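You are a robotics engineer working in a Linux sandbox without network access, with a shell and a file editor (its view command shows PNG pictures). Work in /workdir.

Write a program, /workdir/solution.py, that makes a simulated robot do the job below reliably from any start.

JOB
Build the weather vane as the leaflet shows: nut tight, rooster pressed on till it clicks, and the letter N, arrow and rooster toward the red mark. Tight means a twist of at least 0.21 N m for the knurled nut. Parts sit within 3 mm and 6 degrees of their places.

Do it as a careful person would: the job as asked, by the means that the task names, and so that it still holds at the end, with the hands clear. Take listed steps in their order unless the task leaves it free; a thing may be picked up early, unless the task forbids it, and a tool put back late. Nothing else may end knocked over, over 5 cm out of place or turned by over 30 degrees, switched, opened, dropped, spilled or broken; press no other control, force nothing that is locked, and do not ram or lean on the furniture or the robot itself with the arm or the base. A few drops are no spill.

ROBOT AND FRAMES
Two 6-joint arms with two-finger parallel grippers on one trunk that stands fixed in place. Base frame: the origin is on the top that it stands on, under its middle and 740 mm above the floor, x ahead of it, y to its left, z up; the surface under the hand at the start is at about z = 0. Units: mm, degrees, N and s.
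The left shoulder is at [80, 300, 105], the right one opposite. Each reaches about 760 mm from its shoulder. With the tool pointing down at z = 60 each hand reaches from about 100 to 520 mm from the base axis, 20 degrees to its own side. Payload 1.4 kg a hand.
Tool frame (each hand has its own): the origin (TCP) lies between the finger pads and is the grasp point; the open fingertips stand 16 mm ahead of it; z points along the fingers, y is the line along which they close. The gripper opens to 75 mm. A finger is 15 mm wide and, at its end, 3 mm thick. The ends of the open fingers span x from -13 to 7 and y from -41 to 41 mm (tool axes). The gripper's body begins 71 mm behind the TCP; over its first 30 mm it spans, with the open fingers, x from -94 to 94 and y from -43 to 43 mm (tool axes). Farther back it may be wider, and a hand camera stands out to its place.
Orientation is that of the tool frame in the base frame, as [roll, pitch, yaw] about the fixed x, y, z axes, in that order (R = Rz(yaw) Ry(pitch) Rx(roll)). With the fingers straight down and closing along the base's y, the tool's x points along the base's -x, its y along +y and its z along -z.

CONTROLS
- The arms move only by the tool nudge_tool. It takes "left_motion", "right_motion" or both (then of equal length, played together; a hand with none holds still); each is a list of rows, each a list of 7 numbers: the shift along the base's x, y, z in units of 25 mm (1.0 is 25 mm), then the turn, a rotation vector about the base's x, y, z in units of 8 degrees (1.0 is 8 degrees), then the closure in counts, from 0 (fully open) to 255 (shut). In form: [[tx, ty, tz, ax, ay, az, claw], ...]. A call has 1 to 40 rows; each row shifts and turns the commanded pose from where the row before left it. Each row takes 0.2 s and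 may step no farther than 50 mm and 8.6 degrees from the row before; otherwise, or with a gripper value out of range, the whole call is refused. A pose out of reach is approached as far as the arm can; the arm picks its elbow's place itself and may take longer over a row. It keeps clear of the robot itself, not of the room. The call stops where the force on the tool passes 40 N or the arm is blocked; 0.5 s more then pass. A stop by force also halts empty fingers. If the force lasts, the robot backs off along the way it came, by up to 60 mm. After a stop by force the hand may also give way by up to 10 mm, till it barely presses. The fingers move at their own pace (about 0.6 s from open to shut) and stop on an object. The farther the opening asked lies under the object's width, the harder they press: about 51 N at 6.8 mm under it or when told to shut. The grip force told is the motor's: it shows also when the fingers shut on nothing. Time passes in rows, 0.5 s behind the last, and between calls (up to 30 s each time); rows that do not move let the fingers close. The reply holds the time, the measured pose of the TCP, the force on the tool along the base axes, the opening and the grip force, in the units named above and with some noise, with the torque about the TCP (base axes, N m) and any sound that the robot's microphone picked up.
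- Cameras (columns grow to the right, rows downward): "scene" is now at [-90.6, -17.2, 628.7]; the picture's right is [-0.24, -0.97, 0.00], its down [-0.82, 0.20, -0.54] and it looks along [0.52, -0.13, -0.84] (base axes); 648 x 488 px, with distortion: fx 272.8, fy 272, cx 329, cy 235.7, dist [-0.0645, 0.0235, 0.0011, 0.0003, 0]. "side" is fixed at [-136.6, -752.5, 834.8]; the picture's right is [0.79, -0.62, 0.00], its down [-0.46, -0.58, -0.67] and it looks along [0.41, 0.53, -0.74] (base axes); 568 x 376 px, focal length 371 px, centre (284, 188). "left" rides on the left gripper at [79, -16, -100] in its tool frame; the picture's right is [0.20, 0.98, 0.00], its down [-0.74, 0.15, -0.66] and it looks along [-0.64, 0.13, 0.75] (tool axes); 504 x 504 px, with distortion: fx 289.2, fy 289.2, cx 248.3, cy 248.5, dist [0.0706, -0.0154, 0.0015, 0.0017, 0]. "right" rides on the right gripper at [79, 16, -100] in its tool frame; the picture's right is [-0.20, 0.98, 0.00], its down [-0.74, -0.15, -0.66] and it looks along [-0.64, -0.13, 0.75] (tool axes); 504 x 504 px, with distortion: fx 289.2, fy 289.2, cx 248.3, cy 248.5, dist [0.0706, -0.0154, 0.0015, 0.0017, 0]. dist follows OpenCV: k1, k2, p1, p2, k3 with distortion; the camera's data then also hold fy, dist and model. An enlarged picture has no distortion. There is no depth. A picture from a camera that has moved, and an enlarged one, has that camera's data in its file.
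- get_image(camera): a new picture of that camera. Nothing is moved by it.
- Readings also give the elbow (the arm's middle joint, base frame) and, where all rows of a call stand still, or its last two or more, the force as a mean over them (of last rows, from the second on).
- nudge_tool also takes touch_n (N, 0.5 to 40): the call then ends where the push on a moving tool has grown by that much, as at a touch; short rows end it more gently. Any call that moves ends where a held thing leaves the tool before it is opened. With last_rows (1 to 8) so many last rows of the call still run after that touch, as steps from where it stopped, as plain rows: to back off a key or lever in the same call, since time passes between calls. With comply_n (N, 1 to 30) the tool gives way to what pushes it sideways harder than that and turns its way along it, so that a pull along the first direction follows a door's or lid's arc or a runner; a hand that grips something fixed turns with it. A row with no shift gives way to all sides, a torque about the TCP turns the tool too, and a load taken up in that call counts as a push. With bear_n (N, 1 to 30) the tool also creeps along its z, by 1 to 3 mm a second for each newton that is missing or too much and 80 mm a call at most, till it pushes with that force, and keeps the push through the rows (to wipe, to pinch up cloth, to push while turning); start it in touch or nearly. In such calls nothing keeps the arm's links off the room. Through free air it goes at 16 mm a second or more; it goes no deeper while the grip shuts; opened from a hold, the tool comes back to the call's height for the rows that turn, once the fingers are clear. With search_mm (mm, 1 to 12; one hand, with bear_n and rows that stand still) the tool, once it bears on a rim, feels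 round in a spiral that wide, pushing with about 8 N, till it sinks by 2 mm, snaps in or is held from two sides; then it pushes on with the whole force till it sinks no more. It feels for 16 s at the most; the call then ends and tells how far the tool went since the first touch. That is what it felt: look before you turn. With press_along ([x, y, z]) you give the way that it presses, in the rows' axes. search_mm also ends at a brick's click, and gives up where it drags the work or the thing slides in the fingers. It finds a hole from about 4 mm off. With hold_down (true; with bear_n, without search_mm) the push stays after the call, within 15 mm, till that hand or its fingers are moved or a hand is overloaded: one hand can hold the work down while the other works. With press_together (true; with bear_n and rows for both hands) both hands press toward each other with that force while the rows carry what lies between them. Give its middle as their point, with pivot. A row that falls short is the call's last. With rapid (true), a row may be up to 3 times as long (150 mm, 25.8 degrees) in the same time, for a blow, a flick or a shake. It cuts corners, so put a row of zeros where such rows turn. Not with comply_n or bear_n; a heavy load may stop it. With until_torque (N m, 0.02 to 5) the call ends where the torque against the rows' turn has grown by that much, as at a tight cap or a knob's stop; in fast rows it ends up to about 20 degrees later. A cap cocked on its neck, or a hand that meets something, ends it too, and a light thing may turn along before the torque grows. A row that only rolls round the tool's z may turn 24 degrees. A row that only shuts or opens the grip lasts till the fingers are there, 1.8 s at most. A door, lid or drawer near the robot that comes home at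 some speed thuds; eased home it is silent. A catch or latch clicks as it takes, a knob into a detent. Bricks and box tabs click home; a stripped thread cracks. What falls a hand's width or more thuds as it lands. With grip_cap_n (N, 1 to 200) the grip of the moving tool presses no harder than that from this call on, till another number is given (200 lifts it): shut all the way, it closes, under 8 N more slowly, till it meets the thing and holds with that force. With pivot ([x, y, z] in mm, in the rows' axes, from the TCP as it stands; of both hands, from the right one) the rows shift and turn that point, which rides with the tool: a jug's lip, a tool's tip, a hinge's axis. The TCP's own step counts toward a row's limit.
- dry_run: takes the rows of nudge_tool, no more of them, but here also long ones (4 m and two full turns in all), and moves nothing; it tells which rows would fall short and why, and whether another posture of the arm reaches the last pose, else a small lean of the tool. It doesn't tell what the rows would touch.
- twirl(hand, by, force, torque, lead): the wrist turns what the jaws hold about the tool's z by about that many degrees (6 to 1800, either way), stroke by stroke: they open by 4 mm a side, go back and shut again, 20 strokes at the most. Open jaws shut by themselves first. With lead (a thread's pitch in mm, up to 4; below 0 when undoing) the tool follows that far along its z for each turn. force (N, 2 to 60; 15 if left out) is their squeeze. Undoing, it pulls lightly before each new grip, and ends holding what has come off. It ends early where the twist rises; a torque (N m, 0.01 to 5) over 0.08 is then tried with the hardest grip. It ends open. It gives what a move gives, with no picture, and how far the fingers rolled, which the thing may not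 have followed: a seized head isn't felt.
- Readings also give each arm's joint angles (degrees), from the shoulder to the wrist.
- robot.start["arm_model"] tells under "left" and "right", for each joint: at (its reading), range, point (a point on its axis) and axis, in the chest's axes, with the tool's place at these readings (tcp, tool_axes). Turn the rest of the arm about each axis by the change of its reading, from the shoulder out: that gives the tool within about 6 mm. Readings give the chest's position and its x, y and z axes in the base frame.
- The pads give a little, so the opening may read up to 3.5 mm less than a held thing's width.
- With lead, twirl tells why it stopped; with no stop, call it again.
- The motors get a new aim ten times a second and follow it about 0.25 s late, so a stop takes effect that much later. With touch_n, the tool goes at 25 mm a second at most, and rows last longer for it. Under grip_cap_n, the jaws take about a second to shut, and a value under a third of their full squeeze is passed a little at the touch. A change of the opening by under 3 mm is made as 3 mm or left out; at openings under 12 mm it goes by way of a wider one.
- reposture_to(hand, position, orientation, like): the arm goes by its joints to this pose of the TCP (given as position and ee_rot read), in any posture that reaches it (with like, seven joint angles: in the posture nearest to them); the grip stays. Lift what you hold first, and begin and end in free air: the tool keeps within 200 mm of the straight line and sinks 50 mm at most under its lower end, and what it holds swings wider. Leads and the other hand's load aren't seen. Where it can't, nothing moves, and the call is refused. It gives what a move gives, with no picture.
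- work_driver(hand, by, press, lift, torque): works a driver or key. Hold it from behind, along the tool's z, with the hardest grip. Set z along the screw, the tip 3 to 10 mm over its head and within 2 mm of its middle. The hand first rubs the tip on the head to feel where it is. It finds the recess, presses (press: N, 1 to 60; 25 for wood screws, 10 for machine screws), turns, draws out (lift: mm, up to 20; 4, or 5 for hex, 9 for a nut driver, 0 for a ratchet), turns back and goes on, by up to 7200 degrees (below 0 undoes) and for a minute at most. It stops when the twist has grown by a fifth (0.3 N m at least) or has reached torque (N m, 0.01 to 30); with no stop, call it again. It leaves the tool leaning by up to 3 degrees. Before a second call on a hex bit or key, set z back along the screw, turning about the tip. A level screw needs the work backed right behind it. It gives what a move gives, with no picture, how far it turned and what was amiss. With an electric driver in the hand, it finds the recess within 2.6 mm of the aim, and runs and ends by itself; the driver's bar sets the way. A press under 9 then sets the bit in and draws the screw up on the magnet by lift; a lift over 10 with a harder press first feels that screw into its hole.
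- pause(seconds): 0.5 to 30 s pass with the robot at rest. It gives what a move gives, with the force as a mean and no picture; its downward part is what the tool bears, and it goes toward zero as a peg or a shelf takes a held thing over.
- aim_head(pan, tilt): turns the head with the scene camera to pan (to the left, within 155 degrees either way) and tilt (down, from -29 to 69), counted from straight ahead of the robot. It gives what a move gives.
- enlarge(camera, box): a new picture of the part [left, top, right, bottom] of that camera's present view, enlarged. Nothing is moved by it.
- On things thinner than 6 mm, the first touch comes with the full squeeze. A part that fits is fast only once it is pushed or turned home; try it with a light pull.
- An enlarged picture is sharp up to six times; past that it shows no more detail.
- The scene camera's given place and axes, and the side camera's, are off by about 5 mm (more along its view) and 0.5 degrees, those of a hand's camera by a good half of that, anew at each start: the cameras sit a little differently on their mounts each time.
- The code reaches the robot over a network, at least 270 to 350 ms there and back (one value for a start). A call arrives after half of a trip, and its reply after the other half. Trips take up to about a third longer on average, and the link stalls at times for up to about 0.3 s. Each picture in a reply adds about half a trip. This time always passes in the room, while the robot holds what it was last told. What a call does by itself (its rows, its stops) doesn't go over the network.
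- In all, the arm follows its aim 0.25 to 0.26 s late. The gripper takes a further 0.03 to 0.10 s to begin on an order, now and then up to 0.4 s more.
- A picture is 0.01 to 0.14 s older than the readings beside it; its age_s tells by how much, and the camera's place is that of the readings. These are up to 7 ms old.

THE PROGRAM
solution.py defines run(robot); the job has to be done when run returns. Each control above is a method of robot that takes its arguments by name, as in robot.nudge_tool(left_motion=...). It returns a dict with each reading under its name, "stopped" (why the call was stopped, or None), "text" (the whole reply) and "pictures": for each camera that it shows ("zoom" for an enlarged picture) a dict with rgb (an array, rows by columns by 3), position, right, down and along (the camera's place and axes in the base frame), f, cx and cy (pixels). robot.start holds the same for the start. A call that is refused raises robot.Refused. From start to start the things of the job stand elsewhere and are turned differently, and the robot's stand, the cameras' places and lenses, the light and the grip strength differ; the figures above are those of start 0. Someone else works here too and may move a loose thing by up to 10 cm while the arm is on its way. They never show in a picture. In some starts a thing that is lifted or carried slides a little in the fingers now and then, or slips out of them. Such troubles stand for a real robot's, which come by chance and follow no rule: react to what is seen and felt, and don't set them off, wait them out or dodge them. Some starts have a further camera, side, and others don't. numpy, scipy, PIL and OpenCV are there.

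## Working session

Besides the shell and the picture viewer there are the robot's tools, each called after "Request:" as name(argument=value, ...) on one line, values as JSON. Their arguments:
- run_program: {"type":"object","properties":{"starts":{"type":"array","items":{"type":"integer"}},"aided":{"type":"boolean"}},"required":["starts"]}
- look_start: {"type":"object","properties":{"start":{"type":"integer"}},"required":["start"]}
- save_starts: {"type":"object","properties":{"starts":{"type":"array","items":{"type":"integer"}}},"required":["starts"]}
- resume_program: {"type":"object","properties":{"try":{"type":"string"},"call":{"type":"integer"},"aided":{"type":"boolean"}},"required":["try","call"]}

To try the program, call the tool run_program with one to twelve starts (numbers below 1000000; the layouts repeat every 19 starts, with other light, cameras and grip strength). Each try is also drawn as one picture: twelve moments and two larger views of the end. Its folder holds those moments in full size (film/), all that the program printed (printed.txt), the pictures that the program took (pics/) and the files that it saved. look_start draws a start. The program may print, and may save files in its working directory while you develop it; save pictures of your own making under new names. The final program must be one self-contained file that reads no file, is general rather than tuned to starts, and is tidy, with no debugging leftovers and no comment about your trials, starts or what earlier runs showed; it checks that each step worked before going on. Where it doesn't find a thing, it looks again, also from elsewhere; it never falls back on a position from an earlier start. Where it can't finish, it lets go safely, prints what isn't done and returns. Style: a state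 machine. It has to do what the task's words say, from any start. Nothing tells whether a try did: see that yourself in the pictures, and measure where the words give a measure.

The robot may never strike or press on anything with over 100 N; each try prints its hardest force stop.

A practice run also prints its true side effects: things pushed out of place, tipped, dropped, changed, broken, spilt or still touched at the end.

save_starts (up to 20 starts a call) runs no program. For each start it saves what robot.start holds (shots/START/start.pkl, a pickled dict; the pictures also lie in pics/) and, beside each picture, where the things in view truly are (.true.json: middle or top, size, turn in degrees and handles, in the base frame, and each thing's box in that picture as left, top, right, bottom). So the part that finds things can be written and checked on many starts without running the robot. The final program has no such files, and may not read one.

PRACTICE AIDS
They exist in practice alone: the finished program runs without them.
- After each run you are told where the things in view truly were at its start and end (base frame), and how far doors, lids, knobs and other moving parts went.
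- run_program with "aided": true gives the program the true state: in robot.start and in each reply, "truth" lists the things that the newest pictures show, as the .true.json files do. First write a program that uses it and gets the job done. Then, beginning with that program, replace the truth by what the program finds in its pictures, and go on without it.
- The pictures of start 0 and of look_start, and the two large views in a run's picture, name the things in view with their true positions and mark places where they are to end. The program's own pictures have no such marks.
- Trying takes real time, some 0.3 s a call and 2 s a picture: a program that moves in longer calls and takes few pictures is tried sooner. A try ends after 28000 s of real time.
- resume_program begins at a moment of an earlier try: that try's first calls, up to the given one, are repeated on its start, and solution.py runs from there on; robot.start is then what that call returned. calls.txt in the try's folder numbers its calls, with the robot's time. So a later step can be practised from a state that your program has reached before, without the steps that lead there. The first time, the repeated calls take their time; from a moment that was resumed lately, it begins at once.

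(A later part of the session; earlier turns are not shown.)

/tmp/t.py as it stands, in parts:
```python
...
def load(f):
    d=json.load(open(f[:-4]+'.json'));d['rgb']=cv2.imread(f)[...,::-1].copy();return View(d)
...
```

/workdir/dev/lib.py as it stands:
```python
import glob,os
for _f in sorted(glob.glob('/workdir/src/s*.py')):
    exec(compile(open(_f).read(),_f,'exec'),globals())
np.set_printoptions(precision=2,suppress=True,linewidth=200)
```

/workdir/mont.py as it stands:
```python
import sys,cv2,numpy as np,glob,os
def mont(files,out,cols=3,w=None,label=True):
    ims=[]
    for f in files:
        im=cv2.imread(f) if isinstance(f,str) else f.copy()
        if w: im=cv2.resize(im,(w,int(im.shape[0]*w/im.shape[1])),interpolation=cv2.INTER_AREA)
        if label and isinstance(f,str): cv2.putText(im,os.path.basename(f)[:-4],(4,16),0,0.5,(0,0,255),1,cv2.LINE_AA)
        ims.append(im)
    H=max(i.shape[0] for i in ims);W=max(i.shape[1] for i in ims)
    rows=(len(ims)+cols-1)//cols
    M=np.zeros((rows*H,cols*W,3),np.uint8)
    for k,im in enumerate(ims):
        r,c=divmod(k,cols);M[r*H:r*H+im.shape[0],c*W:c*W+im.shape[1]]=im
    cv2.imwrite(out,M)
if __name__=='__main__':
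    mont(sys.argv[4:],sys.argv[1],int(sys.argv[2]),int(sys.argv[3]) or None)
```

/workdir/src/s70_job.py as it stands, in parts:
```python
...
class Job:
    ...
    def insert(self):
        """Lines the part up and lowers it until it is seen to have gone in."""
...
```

Request:
run_program(starts=[147,148,149,150,151,152,153,155,156,157,158,159])

```text
start 147: the program ran to its end; ended at 1503 s after 731 calls; force stops 0; side effects: none; picture: runs/050_start147/film.png
truly, at the start (base frame, mm): vane mast middle [351.0, 228.0, 115.0], turned -98.0 degrees; spacer sleeve middle [192.0, -322.0, 13.0], turned 118.0 degrees; large copper ball middle [246.0, -30.0, 25.0], turned 71.0 degrees; compass cross middle [475.0, -335.0, 12.0], turned -13.0 degrees; north letter middle [276.0, 349.0, 41.0], turned -98.0 degrees; east letter middle [260.0, 230.0, 41.0], turned -98.0 degrees; south letter middle [284.0, 408.0, 41.0], turned -98.0 degrees; west letter middle [268.0, 289.0, 41.0], turned -98.0 degrees; small copper ball middle [93.0, -85.0, 16.0], turned -118.0 degrees; vane arrow middle [517.0, 82.0, 26.0], turned -148.0 degrees; knurled nut middle [320.0, -363.0, 7.0], turned 169.0 degrees; copper rooster middle [369.0, 366.0, 70.0], turned -98.0 degrees; letter holder middle [317.0, 313.0, 22.0], turned -98.0 degrees; arrow stand middle [523.0, 218.0, 16.0], turned -110.0 degrees; weather vane leaflet middle [705.0, -299.0, 133.0], turned -88.0 degrees; porch watering can middle [740.0, 400.0, 151.0], turned -85.0 degrees
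truly, at the end (base frame, mm): vane mast middle [390.0, 0.0, 128.0], turned -178.0 degrees; spacer sleeve middle [389.0, 0.0, 73.0], turned 166.0 degrees; large copper ball middle [390.0, 0.0, 111.0], turned 67.0 degrees; compass cross middle [390.0, 0.0, 148.0], turned 0.0 degrees; north letter middle [389.0, -85.0, 169.0], turned -90.0 degrees; east letter middle [305.0, 1.0, 169.0], turned -1.0 degrees; south letter middle [391.0, 85.0, 169.0], turned -90.0 degrees; west letter middle [475.0, -1.0, 169.0], turned 179.0 degrees; small copper ball middle [390.0, 0.0, 176.0], turned 157.0 degrees; vane arrow middle [390.0, -7.0, 229.0], turned -90.0 degrees; knurled nut middle [390.0, 0.0, 199.0], turned -147.0 degrees; copper rooster middle [390.0, 9.0, 296.0], turned -90.0 degrees; letter holder middle [317.0, 313.0, 22.0], turned -98.0 degrees
pick: the mast is not where it was
pick: the mast is not where it was
base -89.5 calls 731 real 3219

start 148: the program ran to its end; ended at 1364 s after 687 calls; force stops 0; side effects: none; picture: runs/050_start148/film.png
truly, at the start (base frame, mm): vane mast middle [397.0, 248.0, 115.0], turned -72.0 degrees; spacer sleeve middle [343.0, 101.0, 13.0], turned -144.0 degrees; large copper ball middle [242.0, -236.0, 25.0], turned 110.0 degrees; compass cross middle [428.0, -298.0, 12.0], turned 137.0 degrees; north letter middle [277.0, 325.0, 41.0], turned -72.0 degrees; east letter middle [314.0, 211.0, 41.0], turned -72.0 degrees; south letter middle [259.0, 382.0, 41.0], turned -72.0 degrees; west letter middle [296.0, 268.0, 41.0], turned -72.0 degrees; small copper ball middle [268.0, -25.0, 16.0], turned -177.0 degrees; vane arrow middle [567.0, 174.0, 23.0], turned -66.0 degrees; knurled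 nut middle [133.0, -211.0, 7.0], turned -100.0 degrees; copper rooster middle [354.0, 381.0, 70.0], turned -72.0 degrees; letter holder middle [329.0, 310.0, 22.0], turned -72.0 degrees; arrow stand middle [519.0, 223.0, 16.0], turned -85.0 degrees; weather vane leaflet middle [699.0, -235.0, 133.0], turned -91.0 degrees; porch watering can middle [740.0, 400.0, 151.0], turned -85.0 degrees
truly, at the end (base frame, mm): vane mast middle [390.0, 0.0, 128.0], turned -90.0 degrees; spacer sleeve middle [390.0, 0.0, 73.0], turned -108.0 degrees; large copper ball middle [390.0, -1.0, 111.0], turned 131.0 degrees; compass cross middle [390.0, 0.0, 148.0], turned 180.0 degrees; north letter middle [389.0, -85.0, 169.0], turned -90.0 degrees; east letter middle [304.0, 0.0, 169.0], turned 0.0 degrees; south letter middle [390.0, 84.0, 169.0], turned -90.0 degrees; west letter middle [475.0, 0.0, 169.0], turned 0.0 degrees; small copper ball middle [389.0, 0.0, 176.0], turned -175.0 degrees; vane arrow middle [390.0, -6.0, 229.0], turned -88.0 degrees; knurled nut middle [390.0, 0.0, 199.0], turned -12.0 degrees; copper rooster middle [389.0, 10.0, 296.0], turned -88.0 degrees; letter holder middle [329.0, 310.0, 22.0], turned -72.0 degrees
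base -89.8 calls 687 real 3021

start 149: the program ran to its end; ended at 1460 s after 684 calls; force stops 0; side effects: none; picture: runs/050_start149/film.png
truly, at the start (base frame, mm): vane mast middle [349.0, 200.0, 115.0], turned -93.0 degrees; spacer sleeve middle [305.0, -415.0, 13.0], turned -43.0 degrees; large copper ball middle [120.0, -147.0, 25.0], turned 143.0 degrees; compass cross middle [420.0, -196.0, 12.0], turned 99.0 degrees; north letter middle [265.0, 315.0, 41.0], turned -93.0 degrees; east letter middle [258.0, 195.0, 41.0], turned -93.0 degrees; south letter middle [269.0, 375.0, 41.0], turned -93.0 degrees; west letter middle [262.0, 255.0, 41.0], turned -93.0 degrees; small copper ball middle [260.0, -157.0, 16.0], turned 95.0 degrees; vane arrow middle [567.0, 275.0, 23.0], turned 101.0 degrees; knurled nut middle [423.0, -382.0, 7.0], turned 37.0 degrees; copper rooster middle [357.0, 339.0, 70.0], turned -93.0 degrees; letter holder middle [308.0, 282.0, 22.0], turned -93.0 degrees; arrow stand middle [543.0, 198.0, 16.0], turned -97.0 degrees; weather vane leaflet middle [679.0, -288.0, 133.0], turned -90.0 degrees; porch watering can middle [740.0, 400.0, 151.0], turned -85.0 degrees
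truly, at the end (base frame, mm): vane mast middle [390.0, 0.0, 128.0], turned -180.0 degrees; spacer sleeve middle [390.0, 0.0, 73.0], turned 71.0 degrees; large copper ball middle [390.0, 0.0, 111.0], turned -166.0 degrees; compass cross middle [390.0, 0.0, 148.0], turned 90.0 degrees; north letter middle [389.0, -86.0, 169.0], turned -90.0 degrees; east letter middle [305.0, 0.0, 169.0], turned 0.0 degrees; south letter middle [390.0, 84.0, 169.0], turned -90.0 degrees; west letter middle [475.0, -1.0, 169.0], turned -180.0 degrees; small copper ball middle [390.0, 0.0, 176.0], turned 126.0 degrees; vane arrow middle [391.0, -7.0, 229.0], turned -90.0 degrees; knurled nut middle [390.0, 0.0, 199.0], turned 62.0 degrees; copper rooster middle [391.0, 9.0, 296.0], turned -90.0 degrees; letter holder middle [308.0, 283.0, 22.0], turned -93.0 degrees
pick: the sleeve is not where it was
pick: there is no clear way for the left arm
base -89.9 calls 684 real 3226

start 150: the program ran to its end; ended at 1974 s after 998 calls; force stops 0; side effects: none; picture: runs/050_start150/film.png
truly, at the start (base frame, mm): vane mast middle [336.0, 105.0, 115.0], turned -100.0 degrees; spacer sleeve middle [533.0, -64.0, 13.0], turned 166.0 degrees; large copper ball middle [199.0, -526.0, 25.0], turned 113.0 degrees; compass cross middle [447.0, -284.0, 12.0], turned 86.0 degrees; north letter middle [267.0, 229.0, 41.0], turned -100.0 degrees; east letter middle [245.0, 111.0, 41.0], turned -100.0 degrees; south letter middle [278.0, 288.0, 41.0], turned -100.0 degrees; west letter middle [256.0, 170.0, 41.0], turned -100.0 degrees; small copper ball middle [361.0, -468.0, 16.0], turned -70.0 degrees; vane arrow middle [532.0, 167.0, 24.0], turned -92.0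 degrees; knurled nut middle [430.0, -422.0, 7.0], turned 24.0 degrees; copper rooster middle [361.0, 242.0, 70.0], turned -100.0 degrees; letter holder middle [306.0, 192.0, 22.0], turned -100.0 degrees; arrow stand middle [498.0, 96.0, 16.0], turned -70.0 degrees; weather vane leaflet middle [697.0, -420.0, 133.0], turned -95.0 degrees; porch watering can middle [740.0, 300.0, 151.0], turned -85.0 degrees
truly, at the end (base frame, mm): vane mast middle [390.0, -100.0, 128.0], turned -179.0 degrees; spacer sleeve middle [390.0, -99.0, 73.0], turned 139.0 degrees; large copper ball middle [389.0, -100.0, 111.0], turned -133.0 degrees; compass cross middle [390.0, -100.0, 148.0], turned 90.0 degrees; north letter middle [390.0, -185.0, 169.0], turned -90.0 degrees; east letter middle [305.0, -100.0, 169.0], turned 0.0 degrees; south letter middle [391.0, -16.0, 169.0], turned -90.0 degrees; west letter middle [475.0, -101.0, 169.0], turned 180.0 degrees; small copper ball middle [390.0, -100.0, 176.0], turned -12.0 degrees; vane arrow middle [390.0, -107.0, 229.0], turned -90.0 degrees; knurled nut middle [390.0, -100.0, 199.0], turned 52.0 degrees; copper rooster middle [391.0, -91.0, 296.0], turned -90.0 degrees; letter holder middle [305.0, 192.0, 22.0], turned -100.0 degrees
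survey: the left hand's camera did not find the base
survey: the left hand's camera did not find the base
survey: the left hand's camera did not find the base
survey: the left hand's camera did not find the base
survey: the left hand's camera did not find the base
survey: the left hand's camera did not find the base
pick: the rooster is not where it was
base -90.7 calls 998 real 3836

start 151: the program ran to its end; ended at 1528 s after 727 calls; force stops 0; side effects: none; picture: runs/050_start151/film.png
truly, at the start (base frame, mm): vane mast middle [273.0, 5.0, 115.0], turned -117.0 degrees; spacer sleeve middle [529.0, -118.0, 13.0], turned -41.0 degrees; large copper ball middle [282.0, -243.0, 25.0], turned 118.0 degrees; compass cross middle [457.0, -420.0, 12.0], turned 110.0 degrees; north letter middle [242.0, 144.0, 41.0], turned -117.0 degrees; east letter middle [188.0, 37.0, 41.0], turned -117.0 degrees; south letter middle [269.0, 197.0, 41.0], turned -117.0 degrees; west letter middle [215.0, 91.0, 41.0], turned -117.0 degrees; small copper ball middle [137.0, -525.0, 16.0], turned -39.0 degrees; vane arrow middle [588.0, 49.0, 23.0], turned -96.0 degrees; knurled nut middle [98.0, -460.0, 7.0], turned 101.0 degrees; copper rooster middle [336.0, 129.0, 70.0], turned -117.0 degrees; letter holder middle [269.0, 97.0, 22.0], turned -117.0 degrees; arrow stand middle [500.0, 70.0, 16.0], turned -90.0 degrees; weather vane leaflet middle [707.0, -441.0, 133.0], turned -92.0 degrees; porch watering can middle [740.0, 200.0, 151.0], turned -85.0 degrees
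truly, at the end (base frame, mm): vane mast middle [390.0, -200.0, 128.0], turned -179.0 degrees; spacer sleeve middle [390.0, -200.0, 73.0], turned -14.0 degrees; large copper ball middle [391.0, -200.0, 111.0], turned 80.0 degrees; compass cross middle [390.0, -200.0, 148.0], turned 90.0 degrees; north letter middle [390.0, -285.0, 169.0], turned -90.0 degrees; east letter middle [305.0, -200.0, 169.0], turned 0.0 degrees; south letter middle [390.0, -116.0, 169.0], turned -90.0 degrees; west letter middle [475.0, -201.0, 169.0], turned 180.0 degrees; small copper ball middle [391.0, -200.0, 176.0], turned 71.0 degrees; vane arrow middle [390.0, -207.0, 229.0], turned -89.0 degrees; knurled nut middle [390.0, -200.0, 199.0], turned -156.0 degrees; copper rooster middle [390.0, -191.0, 296.0], turned -89.0 degrees
base -89.6 calls 727 real 3215

start 152: the program ran to its end; ended at 1536 s after 727 calls; force stops 0; side effects: none; picture: runs/050_start152/film.png
truly, at the start (base frame, mm): vane mast middle [314.0, 95.0, 115.0], turned -99.0 degrees; spacer sleeve middle [161.0, 5.0, 13.0], turned 146.0 degrees; large copper ball middle [164.0, -115.0, 25.0], turned 89.0 degrees; compass cross middle [379.0, -433.0, 12.0], turned -101.0 degrees; north letter middle [242.0, 217.0, 41.0], turned -99.0 degrees; east letter middle [224.0, 99.0, 41.0], turned -99.0 degrees; south letter middle [251.0, 276.0, 41.0], turned -99.0 degrees; west letter middle [233.0, 158.0, 41.0], turned -99.0 degrees; small copper ball middle [157.0, -261.0, 16.0], turned 141.0 degrees; vane arrow middle [534.0, 23.0, 23.0], turned 82.0 degrees; knurled nut middle [52.0, -500.0, 7.0], turned 145.0 degrees; copper rooster middle [335.0, 232.0, 70.0], turned -99.0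 degrees; arrow stand middle [450.0, 170.0, 16.0], turned -90.0 degrees; letter holder middle [282.0, 181.0, 22.0], turned -99.0 degrees; weather vane leaflet middle [632.0, -455.0, 133.0], turned -96.0 degrees; porch watering can middle [690.0, 300.0, 151.0], turned -85.0 degrees
truly, at the end (base frame, mm): vane mast middle [340.0, -100.0, 128.0], turned -178.0 degrees; spacer sleeve middle [340.0, -101.0, 73.0], turned 150.0 degrees; large copper ball middle [340.0, -99.0, 111.0], turned 107.0 degrees; compass cross middle [340.0, -100.0, 148.0], turned -90.0 degrees; north letter middle [339.0, -185.0, 169.0], turned -91.0 degrees; east letter middle [255.0, -99.0, 169.0], turned -1.0 degrees; south letter middle [341.0, -15.0, 169.0], turned -91.0 degrees; west letter middle [425.0, -100.0, 169.0], turned -180.0 degrees; small copper ball middle [340.0, -100.0, 176.0], turned -134.0 degrees; vane arrow middle [340.0, -106.0, 229.0], turned -90.0 degrees; knurled nut middle [340.0, -100.0, 199.0], turned -63.0 degrees; copper rooster middle [340.0, -91.0, 296.0], turned -90.0 degrees; letter holder middle [279.0, 181.0, 22.0], turned -98.0 degrees; weather vane leaflet middle [632.0, -455.0, 133.0], turned -96.0 degrees
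pick: the mast is not where it was
pick: the N slipped out of the fingers
carry: the rooster slipped out of the fingers
base -89.6 calls 727 real 3281

start 153: the program ran to its end; ended at 1201 s after 594 calls; force stops 0; side effects: none; picture: runs/050_start153/film.png
truly, at the start (base frame, mm): vane mast middle [368.0, 27.0, 115.0], turned -89.0 degrees; spacer sleeve middle [454.0, -526.0, 13.0], turned 82.0 degrees; large copper ball middle [286.0, -545.0, 25.0], turned -94.0 degrees; compass cross middle [388.0, -345.0, 12.0], turned 13.0 degrees; north letter middle [276.0, 136.0, 41.0], turned -89.0 degrees; east letter middle [278.0, 16.0, 41.0], turned -89.0 degrees; south letter middle [276.0, 196.0, 41.0], turned -89.0 degrees; west letter middle [277.0, 76.0, 41.0], turned -89.0 degrees; small copper ball middle [175.0, -184.0, 16.0], turned -115.0 degrees; vane arrow middle [174.0, 195.0, 23.0], turned -77.0 degrees; knurled nut middle [165.0, -302.0, 7.0], turned -73.0 degrees; copper rooster middle [366.0, 166.0, 70.0], turned -89.0 degrees; arrow stand middle [450.0, 120.0, 16.0], turned -90.0 degrees; letter holder middle [322.0, 106.0, 22.0], turned -89.0 degrees; weather vane leaflet middle [634.0, -453.0, 133.0], turned -93.0 degrees; porch watering can middle [690.0, 250.0, 151.0], turned -85.0 degrees
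truly, at the end (base frame, mm): vane mast middle [340.0, -150.0, 128.0], turned -179.0 degrees; spacer sleeve middle [340.0, -150.0, 73.0], turned 140.0 degrees; large copper ball middle [340.0, -150.0, 111.0], turned -28.0 degrees; compass cross middle [340.0, -150.0, 148.0], turned 0.0 degrees; north letter middle [340.0, -235.0, 169.0], turned -90.0 degrees; east letter middle [255.0, -151.0, 169.0], turned 0.0 degrees; south letter middle [340.0, -65.0, 169.0], turned -90.0 degrees; west letter middle [425.0, -150.0, 169.0], turned -180.0 degrees; small copper ball middle [340.0, -150.0, 176.0], turned 167.0 degrees; vane arrow middle [340.0, -156.0, 229.0], turned -90.0 degrees; knurled nut middle [340.0, -150.0, 199.0], turned -93.0 degrees; copper rooster middle [340.0, -141.0, 296.0], turned -90.0 degrees; weather vane leaflet middle [634.0, -453.0, 133.0], turned -93.0 degrees
base -90.3 calls 594 real 2620

start 155: the program ran to its end; ended at 1298 s after 635 calls; force stops 0; side effects: none; picture: runs/050_start155/film.png
truly, at the start (base frame, mm): vane mast middle [279.0, 31.0, 115.0], turned -41.0 degrees; spacer sleeve middle [210.0, -169.0, 13.0], turned -178.0 degrees; large copper ball middle [688.0, -493.0, 25.0], turned -100.0 degrees; compass cross middle [571.0, -286.0, 12.0], turned 120.0 degrees; north letter middle [137.0, 35.0, 41.0], turned -41.0 degrees; east letter middle [228.0, -43.0, 41.0], turned -41.0 degrees; south letter middle [92.0, 74.0, 41.0], turned -41.0 degrees; west letter middle [182.0, -4.0, 41.0], turned -41.0 degrees; small copper ball middle [304.0, -348.0, 16.0], turned -85.0 degrees; vane arrow middle [457.0, 29.0, 23.0], turned -145.0 degrees; knurled nut middle [393.0, -574.0, 7.0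], turned 8.0 degrees; copper rooster middle [174.0, 122.0, 70.0], turned -41.0 degrees; porch watering can middle [382.0, 382.0, 151.0], turned -40.0 degrees; arrow stand middle [304.0, 120.0, 16.0], turned -45.0 degrees; letter holder middle [189.0, 49.0, 22.0], turned -41.0 degrees; weather vane leaflet middle [828.0, -169.0, 133.0], turned -38.0 degrees
truly, at the end (base frame, mm): vane mast middle [417.0, -148.0, 128.0], turned -45.0 degrees; spacer sleeve middle [418.0, -148.0, 73.0], turned -148.0 degrees; large copper ball middle [417.0, -148.0, 111.0], turned -63.0 degrees; compass cross middle [417.0, -149.0, 148.0], turned 135.0 degrees; north letter middle [477.0, -209.0, 169.0], turned -46.0 degrees; east letter middle [357.0, -208.0, 169.0], turned 44.0 degrees; south letter middle [358.0, -88.0, 169.0], turned -46.0 degrees; west letter middle [478.0, -89.0, 169.0], turned -135.0 degrees; small copper ball middle [417.0, -149.0, 176.0], turned -45.0 degrees; vane arrow middle [422.0, -153.0, 229.0], turned -46.0 degrees; knurled nut middle [417.0, -148.0, 199.0], turned 59.0 degrees; copper rooster middle [411.0, -142.0, 296.0], turned -46.0 degrees; porch watering can middle [382.0, 382.0, 151.0], turned -40.0 degrees; arrow stand middle [304.0, 120.0, 16.0], turned -45.0 degrees; letter holder middle [189.0, 49.0, 22.0], turned -41.0 degrees
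base -45.8 calls 635 real 2978

start 156: the program ran to its end; ended at 1340 s after 633 calls; force stops 0; side effects: none; picture: runs/050_start156/film.png
truly, at the start (base frame, mm): vane mast middle [311.0, -141.0, 115.0], turned -57.0 degrees; spacer sleeve middle [220.0, -764.0, 13.0], turned 177.0 degrees; large copper ball middle [260.0, -405.0, 25.0], turned 5.0 degrees; compass cross middle [370.0, -603.0, 12.0], turned 11.0 degrees; north letter middle [176.0, -97.0, 41.0], turned -57.0 degrees; east letter middle [241.0, -198.0, 41.0], turned -57.0 degrees; south letter middle [144.0, -47.0, 41.0], turned -57.0 degrees; west letter middle [209.0, -147.0, 41.0], turned -57.0 degrees; small copper ball middle [107.0, -512.0, 16.0], turned -86.0 degrees; vane arrow middle [508.0, -182.0, 23.0], turned -115.0 degrees; knurled nut middle [330.0, -807.0, 7.0], turned -126.0 degrees; copper rooster middle [236.0, -24.0, 70.0], turned -57.0 degrees; arrow stand middle [441.0, -51.0, 16.0], turned -78.0 degrees; letter holder middle [230.0, -98.0, 22.0], turned -57.0 degrees; porch watering can middle [740.0, 100.0, 151.0], turned -85.0 degrees; weather vane leaflet middle [718.0, -591.0, 133.0], turned -86.0 degrees
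truly, at the end (base frame, mm): vane mast middle [390.0, -300.0, 128.0], turned -89.0 degrees; spacer sleeve middle [391.0, -300.0, 73.0], turned -100.0 degrees; large copper ball middle [390.0, -300.0, 111.0], turned 78.0 degrees; compass cross middle [390.0, -300.0, 148.0], turned 90.0 degrees; north letter middle [390.0, -386.0, 169.0], turned -91.0 degrees; east letter middle [305.0, -301.0, 169.0], turned 0.0 degrees; south letter middle [390.0, -216.0, 169.0], turned -90.0 degrees; west letter middle [475.0, -300.0, 169.0], turned -179.0 degrees; small copper ball middle [390.0, -300.0, 176.0], turned 13.0 degrees; vane arrow middle [391.0, -307.0, 229.0], turned -89.0 degrees; knurled nut middle [390.0, -300.0, 199.0], turned -90.0 degrees; copper rooster middle [390.0, -291.0, 296.0], turned -89.0 degrees
pick: the cross is not where it was
base -89.1 calls 633 real 2881

start 157: the program ran to its end; ended at 1516 s after 745 calls; force stops 0; side effects: none; picture: runs/050_start157/film.png
truly, at the start (base frame, mm): vane mast middle [331.0, -62.0, 115.0], turned -98.0 degrees; spacer sleeve middle [227.0, -223.0, 13.0], turned -88.0 degrees; large copper ball middle [186.0, -587.0, 25.0], turned 31.0 degrees; compass cross middle [360.0, -498.0, 12.0], turned 100.0 degrees; north letter middle [258.0, 60.0, 41.0], turned -98.0 degrees; east letter middle [240.0, -59.0, 41.0], turned -98.0 degrees; south letter middle [266.0, 119.0, 41.0], turned -98.0 degrees; west letter middle [249.0, 1.0, 41.0], turned -98.0 degrees; small copper ball middle [275.0, -680.0, 16.0], turned -79.0 degrees; vane arrow middle [535.0, 59.0, 23.0], turned -91.0 degrees; knurled nut middle [43.0, -445.0, 7.0], turned -15.0 degrees; copper rooster middle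 [351.0, 76.0, 70.0], turned -98.0 degrees; arrow stand middle [450.0, 20.0, 16.0], turned -90.0 degrees; weather vane leaflet middle [668.0, -461.0, 133.0], turned -86.0 degrees; letter holder middle [298.0, 24.0, 22.0], turned -98.0 degrees; porch watering can middle [690.0, 150.0, 151.0], turned -85.0 degrees
truly, at the end (base frame, mm): vane mast middle [340.0, -250.0, 128.0], turned -180.0 degrees; spacer sleeve middle [340.0, -249.0, 73.0], turned -149.0 degrees; large copper ball middle [339.0, -250.0, 111.0], turned 132.0 degrees; compass cross middle [340.0, -250.0, 148.0], turned 89.0 degrees; north letter middle [339.0, -335.0, 169.0], turned -91.0 degrees; east letter middle [255.0, -249.0, 169.0], turned 0.0 degrees; south letter middle [341.0, -165.0, 169.0], turned -90.0 degrees; west letter middle [425.0, -251.0, 169.0], turned 179.0 degrees; small copper ball middle [340.0, -250.0, 176.0], turned -22.0 degrees; vane arrow middle [341.0, -256.0, 229.0], turned -89.0 degrees; knurled nut middle [340.0, -250.0, 199.0], turned 99.0 degrees; copper rooster middle [340.0, -241.0, 296.0], turned -89.0 degrees
pick: the mast is not where it was
base -90.4 calls 745 real 3210

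start 158: the program ran to its end; ended at 1385 s after 665 calls; force stops 0; side effects: none; picture: runs/050_start158/film.png
truly, at the start (base frame, mm): vane mast middle [327.0, 29.0, 115.0], turned -73.0 degrees; spacer sleeve middle [181.0, -587.0, 13.0], turned -16.0 degrees; large copper ball middle [127.0, -672.0, 25.0], turned 161.0 degrees; compass cross middle [345.0, -443.0, 12.0], turned 166.0 degrees; north letter middle [209.0, 109.0, 41.0], turned -73.0 degrees; east letter middle [244.0, -6.0, 41.0], turned -73.0 degrees; south letter middle [192.0, 166.0, 41.0], turned -73.0 degrees; west letter middle [226.0, 52.0, 41.0], turned -73.0 degrees; small copper ball middle [274.0, -151.0, 16.0], turned 102.0 degrees; vane arrow middle [584.0, 95.0, 23.0], turned -81.0 degrees; knurled nut middle [262.0, -287.0, 7.0], turned 178.0 degrees; copper rooster middle [287.0, 163.0, 70.0], turned -73.0 degrees; letter holder middle [261.0, 93.0, 22.0], turned -73.0 degrees; arrow stand middle [500.0, 70.0, 16.0], turned -90.0 degrees; weather vane leaflet middle [629.0, -530.0, 133.0], turned -100.0 degrees; porch watering can middle [740.0, 200.0, 151.0], turned -85.0 degrees
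truly, at the end (base frame, mm): vane mast middle [390.0, -200.0, 128.0], turned -89.0 degrees; spacer sleeve middle [389.0, -200.0, 73.0], turned 79.0 degrees; large copper ball middle [390.0, -200.0, 111.0], turned -101.0 degrees; compass cross middle [390.0, -200.0, 148.0], turned 180.0 degrees; north letter middle [389.0, -285.0, 169.0], turned -90.0 degrees; east letter middle [305.0, -200.0, 169.0], turned 0.0 degrees; south letter middle [390.0, -115.0, 169.0], turned -90.0 degrees; west letter middle [475.0, -201.0, 169.0], turned 180.0 degrees; small copper ball middle [390.0, -200.0, 176.0], turned 165.0 degrees; vane arrow middle [390.0, -207.0, 229.0], turned -91.0 degrees; knurled nut middle [390.0, -200.0, 199.0], turned -154.0 degrees; copper rooster middle [391.0, -191.0, 296.0], turned -92.0 degrees; weather vane leaflet middle [629.0, -530.0, 133.0], turned -100.0 degrees
base -90.4 calls 665 real 3034

start 159: the program ran to its end; ended at 1415 s after 643 calls; force stops 0; side effects: none; picture: runs/050_start159/film.png
truly, at the start (base frame, mm): vane mast middle [268.0, 372.0, 115.0], turned -101.0 degrees; spacer sleeve middle [247.0, 175.0, 13.0], turned 52.0 degrees; large copper ball middle [140.0, 139.0, 25.0], turned -111.0 degrees; compass cross middle [361.0, -42.0, 12.0], turned -90.0 degrees; north letter middle [200.0, 497.0, 41.0], turned -101.0 degrees; east letter middle [178.0, 379.0, 41.0], turned -101.0 degrees; south letter middle [211.0, 556.0, 41.0], turned -101.0 degrees; west letter middle [189.0, 438.0, 41.0], turned -101.0 degrees; small copper ball middle [241.0, 97.0, 16.0], turned 46.0 degrees; vane arrow middle [490.0, 387.0, 23.0], turned -80.0 degrees; knurled nut middle [191.0, -235.0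, 7.0], turned 118.0 degrees; copper rooster middle [294.0, 509.0, 70.0], turned -101.0 degrees; letter holder middle [239.0, 459.0, 22.0], turned -101.0 degrees; weather vane leaflet middle [606.0, -110.0, 133.0], turned -93.0 degrees; arrow stand middle [424.0, 503.0, 16.0], turned -71.0 degrees
truly, at the end (base frame, mm): vane mast middle [390.0, 200.0, 128.0], turned -90.0 degrees; spacer sleeve middle [390.0, 200.0, 73.0], turned 99.0 degrees; large copper ball middle [389.0, 200.0, 111.0], turned -110.0 degrees; compass cross middle [390.0, 200.0, 148.0], turned 0.0 degrees; north letter middle [389.0, 115.0, 169.0], turned -90.0 degrees; east letter middle [305.0, 200.0, 169.0], turned 0.0 degrees; south letter middle [390.0, 285.0, 169.0], turned -91.0 degrees; west letter middle [475.0, 200.0, 169.0], turned 180.0 degrees; small copper ball middle [390.0, 200.0, 176.0], turned 88.0 degrees; vane arrow middle [391.0, 193.0, 229.0], turned -90.0 degrees; knurled nut middle [390.0, 200.0, 199.0], turned 161.0 degrees; copper rooster middle [390.0, 209.0, 296.0], turned -90.0 degrees; letter holder middle [238.0, 460.0, 22.0], turned -101.0 degrees; arrow stand middle [424.0, 503.0, 16.0], turned -71.0 degrees
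base -89.9 calls 643 real 3012
```

```bash
cd /workdir; for d in runs/050_*; do echo -n "$(basename $d): "; grep -E "NUT pull" $d/log.txt | awk '{printf "%.2f ", $3}'; echo -n " snap:$(grep -c snap $d/log.txt) thud:$(grep -c thud $d/log.txt) maxF:"; grep -oE " F\[[^]]*\]" $d/log.txt | tr -d 'F[],' | awk '{f=sqrt($1*$1+$2*$2+$3*$3); if(f>m)m=f} END{printf "%.0f\n",m}'; done; grep -E "base|TROUBLE|^== " runs/050_start150/log.txt | head -60 | cut -c1-150
```

```text
050_start147: 0.24 0.31 0.39  snap:1 thud:0 maxF:8
050_start148: 0.39  snap:1 thud:0 maxF:7
050_start149: 0.28 0.43  snap:1 thud:0 maxF:8
050_start150: 0.49  snap:1 thud:0 maxF:7
050_start151: 0.37 0.40  snap:1 thud:0 maxF:8
050_start152: 0.41  snap:1 thud:1 maxF:8
050_start153: 0.49  snap:1 thud:0 maxF:8
050_start155: 0.42  snap:1 thud:0 maxF:7
050_start156: 0.39  snap:1 thud:0 maxF:6
050_start157: 0.42  snap:1 thud:0 maxF:8
050_start158: 0.24 0.38 0.41  snap:1 thud:0 maxF:9
050_start159: 0.41  snap:1 thud:0 maxF:9
== wake mast call 0 t0 real0
== survey mast call 2 t6 real6
 @5 base found 0.64 n500 off[ 0.2 -0. 16.4 -0.2 -0.4 -0.1] sd[11.7 10.9 10.5 0.5 2.2 3.4] cpu0.2
 @30 base found 0.71 n493 off[-12.7 4.6 10.3 -1. -3. 1.8] sd[9.1 5.1 7.8 0.7 1.9 1.4] cpu0.2
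 @32 base found 0.66 n952 off[ 1.2 -0.8 0.4 -0.5 0.8 0.6] sd[3.3 2.7 3. 0.6 0.5 0.5] cpu0.2
 @34 base found 0.66 n500 off[ 1. 3.7 -2.2 -0.5 -0. 1.1] sd[2. 2.1 3.2 0.4 0.4 0.6] cpu0.2
 @36 base found 0.79 n824 off[ 1.6 -1.9 1.4 0.3 0.1 0.3] sd[2.2 2. 2.3 0.5 0.4 0.4] cpu0.1
 @38 base found 0.69 n500 off[ 0.7 -0.2 0. 0. -0. -0.3] sd[1.5 1.5 1.8 0.3 0.3 0.3] cpu0.2
 @42 base found 0.47 n500 off[15.6 -3.2 1.2 2.3 2. -1.2] sd[20.4 21.8 12.3 3. 3. 2.7] cpu0.2
 @44 base found 0.44 n874 off[ 7.1 1.8 -9.6 0.6 0.2 -4.1] sd[18. 19.3 15.2 2.6 2.6 3.5] cpu0.2
 @46 base found 0.33 n500 off[ 13.3 -10.4 3.1 0.5 3.2 0.3] sd[20.6 22. 14.3 3. 3.1 2.6] cpu0.2
 @48 base found 0.31 n938 off[ 8.8 8. -7.1 0. -0.6 1.5] sd[18.9 19.2 14.3 2.7 2.8 3.1] cpu0.3
 @50 base found 0.40 n500 off[15.8 -2. 1.9 1.6 1.9 -1.1] sd[19.5 21. 12.2 3. 3. 2.7] cpu0.2
!! TROUBLE survey mast call 50 Trouble("the left hand's camera did not find the base")
== recover mast call 50 t91 real139
== survey mast call 52 t94 real140
 @68 base found 0.75 n500 off[-0.7 0. 0.5 -0. -0.1 -0. ] sd[0.5 0.6 1.4 0.2 0.2 0.2] cpu0.1
 @70 base found 0.64 n948 off[ 0. -0.6 -0.1 0. 0.2 0.1] sd[1.7 1.5 1.8 0.4 0.3 0.3] cpu0.2
 @72 base found 0.67 n494 off[-0.7 1.8 -0.3 -0.5 -0. 0.1] sd[1.5 1.6 1.9 0.3 0.3 0.4] cpu0.1
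 @74 base found 0.78 n842 off[ 0.7 -1.4 0.4 0.1 0. 0.2] sd[1.6 1.6 1.8 0.4 0.3 0.4] cpu0.2
 @76 base found 0.76 n917 off[ 0.4 -0.3 0.7 -0.2 0. -0.1] sd[1.4 1.4 1.7 0.3 0.3 0.3] cpu0.2
 @80 base found 0.44 n500 off[16. -3.5 1.6 2.4 0.7 -1.2] sd[20.3 21.7 12.3 3. 3. 2.7] cpu0.2
 @82 base found 0.45 n872 off[ 7. 1.3 -11. 0.7 -0.2 -4.2] sd[18. 19.4 15.2 2.6 2.6 3.5] cpu0.2
 @84 base found 0.25 n500 off[ 18.3 -1.4 -21.5 1.6 4.1 0.6] sd[20.6 22. 14.3 3. 3. 2.6] cpu0.2
 @86 base found 0.38 n939 off[11.6 5.9 -1.8 1.3 0.2 0.7] sd[18.9 19.2 14.2 2.7 2.8 3.1] cpu0.3
 @88 base found 0.43 n500 off[17.5 -2.4 3. 2. 1.3 -1.3] sd[19.5 21. 12.2 3. 3. 2.7] cpu0.2
!! TROUBLE survey mast call 88 Trouble("the left hand's camera did not find the base")
== recover mast call 88 t167 real234
== survey mast call 90 t170 real237
 @106 base found 0.74 n500 off[ 0.4 0.1 -0. 0.1 -0. -0.1] sd[0.9 1. 1.5 0.3 0.3 0.3] cpu0.2
 @108 base found 0.67 n946 off[ 0.1 -0. -0. 0.1 0.1 0.1] sd[1.5 1.4 1.7 0.3 0.3 0.3] cpu0.2
 @110 base found 0.58 n494 off[-1.1 2.3 -2.3 -0.2 -0.3 0. ] sd[1.4 1.5 1.8 0.3 0.3 0.3] cpu0.2
 @112 base found 0.77 n853 off[ 0.5 -0.7 0.3 0. 0. 0.2] sd[1.5 1.5 1.7 0.3 0.3 0.3] cpu0.2
 @114 base found 0.70 n915 off[ 0.6 -0.2 0.5 -0.2 0.1 -0.1] sd[1.4 1.4 1.6 0.3 0.3 0.3] cpu0.2
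 @118 base found 0.43 n500 off[17.6 -3.4 1.9 2.1 2.2 -1.2] sd[20.2 21.7 12.2 3. 3. 2.7] cpu0.2
 @120 base found 0.53 n872 off[ 9.3 2.3 -15.4 1.6 -0.9 -4.4] sd[18. 19.4 15.1 2.6 2.6 3.5] cpu0.3
 @122 base found 0.61 n500 off[17.5 -9.9 4.8 3.3 -0.4 -1.4] sd[20.6 22. 14.4 3. 3. 2.6] cpu0.3
 @124 base found 0.41 n945 off[ 9.6 0.3 5.1 -2.6 -2.5 1.1] sd[18.9 19.2 14.2 2.7 2.8 3.1] cpu0.2
 @126 base found 0.42 n500 off[17.8 -1.7 2.2 1.9 1.1 -1.3] sd[19.4 21. 12.1 3. 3. 2.7] cpu0.3
!! TROUBLE survey mast call 126 Trouble("the left hand's camera did not find the base")
== recover mast call 126 t243 real358
== survey mast call 128 t246 real361
 @144 base found 0.70 n500 off[-0.6 -0. -0. 0.1 -0.1 -0. ] sd[0.9 1. 1.5 0.3 0.3 0.3] cpu0.2
 @146 base found 0.66 n945 off[ 0.1 0. -0.3 0.1 0.2 0. ] sd[1.4 1.4 1.7 0.3 0.3 0.3] cpu0.2
 @148 base found 0.63 n500 off[ 0.5 0.8 0.7 -0.4 0.2 -0. ] sd[1.4 1.5 1.7 0.3 0.3 0.3] cpu0.1
 @150 base found 0.77 n854 off[ 0.4 -0.8 0.1 0.1 0. 0.2] sd[1.5 1.4 1.7 0.3 0.3 0.3] cpu0.2
 @152 base found 0.77 n912 off[ 0.2 -0.3 0.2 -0.1 -0. -0.1] sd[1.4 1.4 1.6 0.3 0.3 0.3] cpu0.2
 @156 base found 0.44 n500 off[17.7 -3.1 0.6 2.2 1.3 -1.3] sd[20.2 21.7 12.2 3. 3. 2.7] cpu0.2
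 @158 base found 0.53 n871 off[ 9. 2.3 -14.8 1.6 -0.9 -4.2] sd[18. 19.3 15.2 2.6 2.5 3.5] cpu0.2
 @160 base found 0.29 n500 off[ 16.7 -10.6 2.9 0.6 3.3 0.2] sd[20.6 22.1 14.3 3. 3. 2.6] cpu0.2
 @162 base found 0.38 n939 off[12.2 6. -1.8 1.5 0.3 0.8] sd[18.9 19.2 14.2 2.7 2.8 3.1] cpu0.3
 @164 base found 0.42 n500 off[18.1 -2. 1.3 1.7 2.2 -1.1] sd[19.4 21. 12.1 3. 3. 2.7] cpu0.2
!! TROUBLE survey mast call 164 Trouble("the left hand's camera did not find the base")
== recover mast call 164 t320 real468
== survey mast call 166 t323 real471
 @182 base found 0.73 n500 off[-0.4 -0.1 0.3 0.1 -0.1 -0.1] sd[0.9 1. 1.5 0.3 0.3 0.2] cpu0.2
 @184 base found 0.65 n946 off[ 0.1 -0. -0.4 0.1 0.1 0. ] sd[1.4 1.4 1.6 0.3 0.3 0.3] cpu0.3
 @186 base found 0.66 n500 off[ 0. 0.9 0.3 -0.3 0.1 -0. ] sd[1.4 1.4 1.7 0.3 0.3 0.3] cpu0.2
 @188 base found 0.77 n851 off[ 0.3 -0.6 0.1 0. 0. 0.2] sd[1.4 1.4 1.7 0.3 0.3 0.3] cpu0.2
 @190 base found 0.76 n914 off[ 0.4 -0.1 0.4 -0.1 0. -0.1] sd[1.4 1.4 1.6 0.3 0.3 0.3] cpu0.2
```

```bash
cd /workdir && grep -E "@" runs/050_start150/log.txt | sed -n '7,20p' | cut -c1-130; python3 mont.py v/a.png 3 560 runs/050_start150/ov/00{41,42,44,46,48,50}.jpg; ls runs/050_start150/ov | sed -n 1,30p | tr '\n' ' '
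```

```text
 @11 sleeve found 0.96 n238 off[ 2.9 -5.6 3.8 -0.1 0.1 0.2] sd[8.7 7.3 5.9 0.2 2.1 3.4] cpu0.1
 @12 nut found 0.88 n196 off[ 2.9 -2.9 0.1 -0.1 0. -0.1] sd[8.6 7.4 6. 0.2 2.1 3.4] cpu0.1
 @27 large ball found 0.95 n312 off[ 0.7 -0.1 -11.1 -1.7 3.7 0.4] sd[20.1 19.7 17.1 3. 4.6 3.3] cpu0.1
 @29 other found 0.91 n240 off[ 1.4 2.6 2.4 -0.4 -0.9 -0.6] sd[2.8 2.8 4.6 0.5 0.5 0.5] cpu0.2
 @30 base found 0.71 n493 off[-12.7 4.6 10.3 -1. -3. 1.8] sd[9.1 5.1 7.8 0.7 1.9 1.4] cpu0.2
 @32 base found 0.66 n952 off[ 1.2 -0.8 0.4 -0.5 0.8 0.6] sd[3.3 2.7 3. 0.6 0.5 0.5] cpu0.2
 @34 base found 0.66 n500 off[ 1. 3.7 -2.2 -0.5 -0. 1.1] sd[2. 2.1 3.2 0.4 0.4 0.6] cpu0.2
 @36 base found 0.79 n824 off[ 1.6 -1.9 1.4 0.3 0.1 0.3] sd[2.2 2. 2.3 0.5 0.4 0.4] cpu0.1
 @38 base found 0.69 n500 off[ 0.7 -0.2 0. 0. -0. -0.3] sd[1.5 1.5 1.8 0.3 0.3 0.3] cpu0.2
 @41 other found 0.85 n240 off[ 1.3 -0.1 1.4 -0.3 0.4 0.6] sd[2.9 2.9 5. 0.5 0.5 0.5] cpu0.1
 @42 base found 0.47 n500 off[15.6 -3.2 1.2 2.3 2. -1.2] sd[20.4 21.8 12.3 3. 3. 2.7] cpu0.2
 @44 base found 0.44 n874 off[ 7.1 1.8 -9.6 0.6 0.2 -4.1] sd[18. 19.3 15.2 2.6 2.6 3.5] cpu0.2
 @46 base found 0.33 n500 off[ 13.3 -10.4 3.1 0.5 3.2 0.3] sd[20.6 22. 14.3 3. 3.1 2.6] cpu0.2
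 @48 base found 0.31 n938 off[ 8.8 8. -7.1 0. -0.6 1.5] sd[18.9 19.2 14.3 2.7 2.8 3.1] cpu0.3
0005.jpg 0006.jpg 0007.jpg 0008.jpg 0009.jpg 0010.jpg 0011.jpg 0012.jpg 0027.jpg 0029.jpg 0030.jpg 0032.jpg 0034.jpg 0036.jpg 0038.jpg 0041.jpg 0042.jpg 0044.jpg 0046.jpg 0048.jpg 0050.jpg 0067.jpg 0068.jpg 0070.jpg 0072.jpg 0074.jpg 0076.jpg 0079.jpg 0080.jpg 0082.jpg 
```

View /workdir/v/a.png

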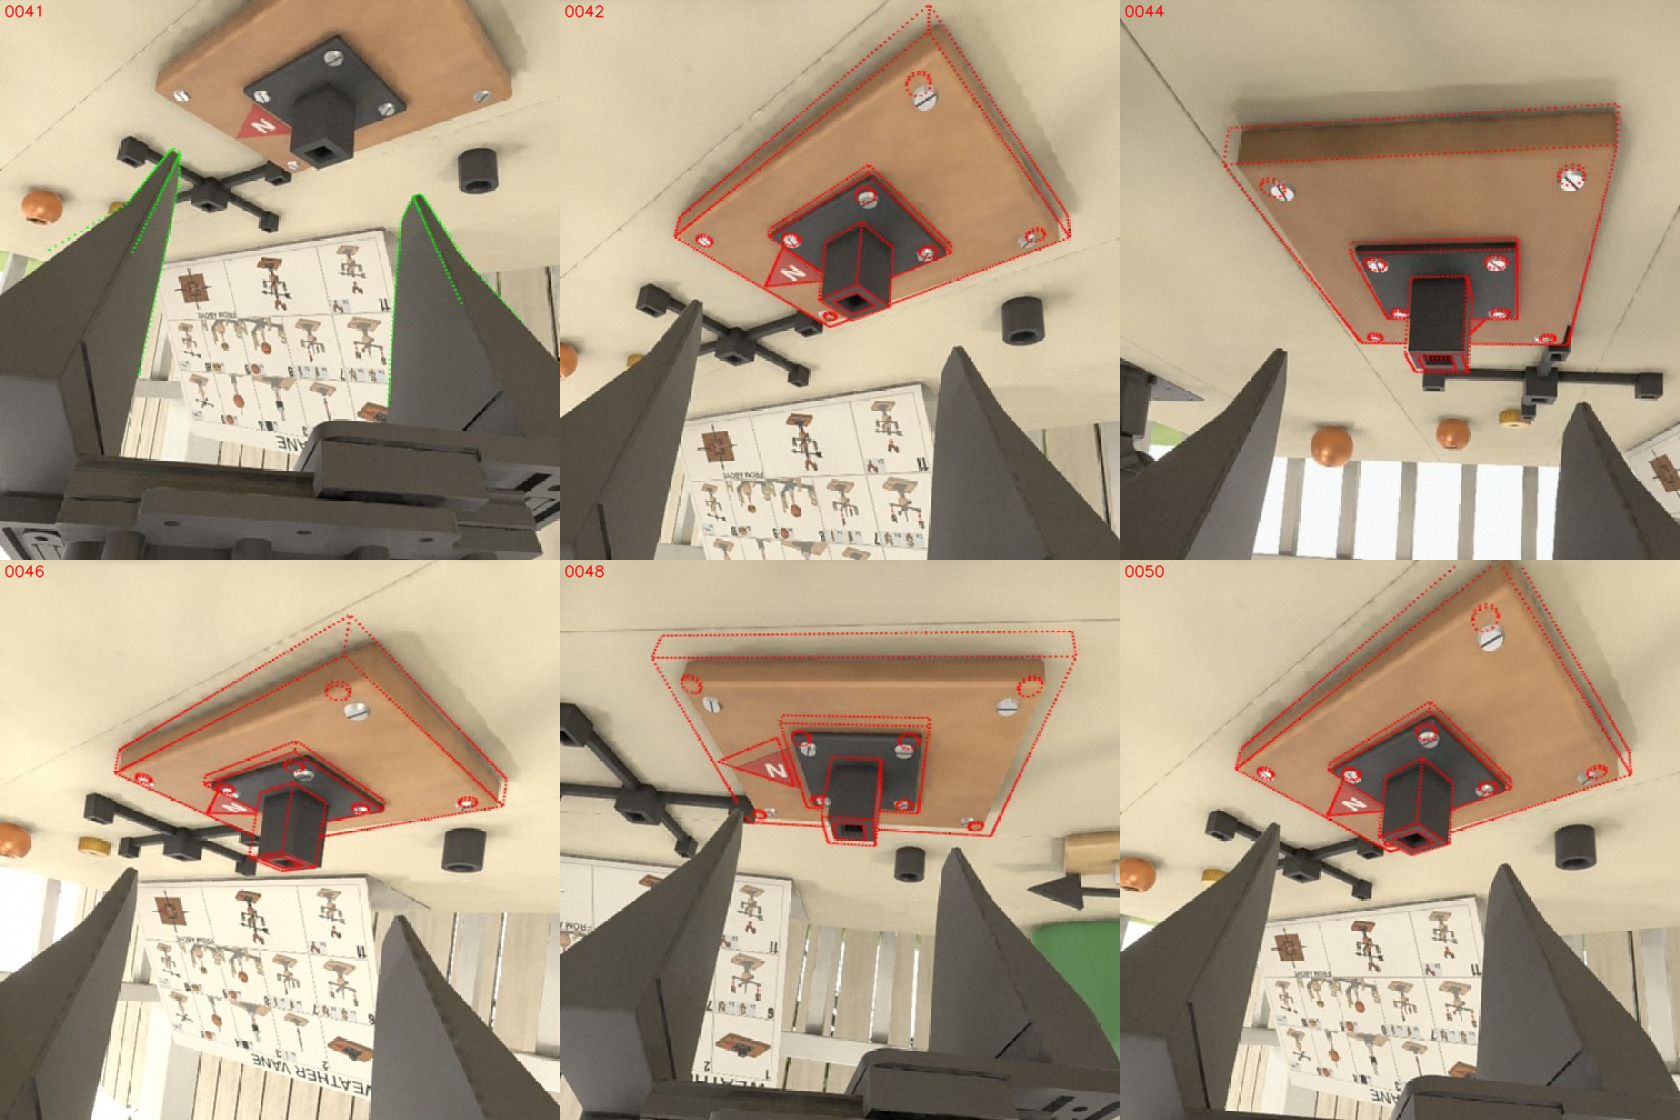

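```bash
cd /workdir && awk '/@26[0-9]|@27[0-9]|@28[0-9]|@29[0-9]/' runs/050_start150/log.txt | grep base | cut -c1-130 | head -16; cat > /tmp/t2.py <<'EOF'
import sys,glob,os; sys.path.insert(0,'/workdir/dev')
import harness; from harness import *
np.set_printoptions(suppress=True,linewidth=200)
rows=[]
for R in sorted(glob.glob('/workdir/runs/0[45][780]_*')):
    fs=sorted(glob.glob(R+'/ck_*_choose_nut.pkl'))
    if not fs: continue
    job,name,n=pickle.load(open(fs[0],'rb')); b=job.rig.belief
    for h in HANDS:
        r=np.r_[b[h,'joints'],b[h,'foot'],b[h,'flange'],b[h,'mount']]; rows.append(r)
        if R.endswith('150'): print(h,r.round(1))
rows=np.array(rows); print(len(rows)); print('mean',rows.mean(0).round(1)); print('sd  ',rows.std(0).round(1)); print('max ',np.abs(rows).max(0).round(1))
EOF
python3 /tmp/t2.py
```

```text
 @260 base found 0.66 n943 off[-0. 0.1 -0.1 0.1 0.1 0.1] sd[1.4 1.4 1.6 0.3 0.3 0.3] cpu0.2
 @262 base found 0.67 n492 off[-0.7 0.8 0.5 -0.4 0. 0. ] sd[1.3 1.4 1.6 0.3 0.3 0.3] cpu0.2
 @264 base found 0.76 n848 off[ 0.6 -0.3 0.2 0.1 0.1 0.2] sd[1.4 1.4 1.6 0.3 0.3 0.3] cpu0.2
 @266 base found 0.79 n916 off[ 0.4 -0.6 0.5 -0.1 -0. -0.1] sd[1.4 1.4 1.6 0.3 0.3 0.3] cpu0.2
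 @270 base found 0.75 n499 off[-0.3 -0.3 -0.1 0.5 -0.2 0.1] sd[0.9 1. 1.8 0.3 0.3 0.3] cpu0.1
 @272 base found 0.58 n500 off[-5.8 -2.6 -1.1 2. -1.2 -2.8] sd[3.8 3.6 3.7 0.8 0.5 0.7] cpu0.1
 @274 base found 0.61 n500 off[-0.3 -5.1 1.1 0.8 -0.1 -0.9] sd[2.4 2.5 2.8 0.5 0.5 0.5] cpu0.2
 @276 base found 0.71 n490 off[-3.5 8.3 1. -1.5 -0.4 0.4] sd[2.5 2.4 2.5 0.5 0.4 0.4] cpu0.2
 @278 base found 0.65 n497 off[ 1.5 0.5 0.7 0. 0. -0.1] sd[1.6 1.5 1.8 0.3 0.3 0.3] cpu0.1
 @293 base found 0.93 n122 off[ 0.5 -7.3 0.7 0.9 -0.1 -0.6] sd[2.2 2.2 2.2 0.3 0.3 0.4] cpu0.1
 @295 base found 0.83 n196 off[-2.5 0.3 -2.3 0.4 -0.1 -0.9] sd[2.9 2.8 3. 0.6 0.4 0.5] cpu0.1
right [-1.5  0.2  0.6  2.8  1.   5.2  5.8  5.1 -3.4 -0.7 -0.7 -0.2  1.1  0.5 -0.7  0.5  0.1 -0.1 -2.7 -1.4 -0.1  0.4  0.8  0.3]
left [-1.3  0.2 -0.4 -2.9  0.4 -0.7 -7.4  1.5 -0.9  0.4 -0.6 -0.1  2.3 -0.6 -1.3 -0.5  0.   0.  -0.7  1.  -1.6  0.3 -0.2 -0.6]
72
mean [-0.   0.5  0.   0.  -0.   0.  -0.4  0.4 -2.8  0.1 -0.7 -0.   0.7 -0.1 -1.1 -0.   0.1  0.  -0.6  0.  -0.   0.1  0.  -0. ]
sd   [0.9 0.4 0.4 2.2 1.4 2.2 3.7 2.1 1.2 0.3 0.3 0.1 1.  0.8 1.  0.2 0.1 0.  1.8 1.6 3.5 0.1 0.2 0.2]
max  [1.8 1.3 1.4 5.7 3.6 6.6 9.9 5.9 5.3 0.8 1.6 0.2 3.3 2.3 4.4 0.5 0.2 0.1 4.7 4.3 8.4 0.4 0.8 0.6]
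```

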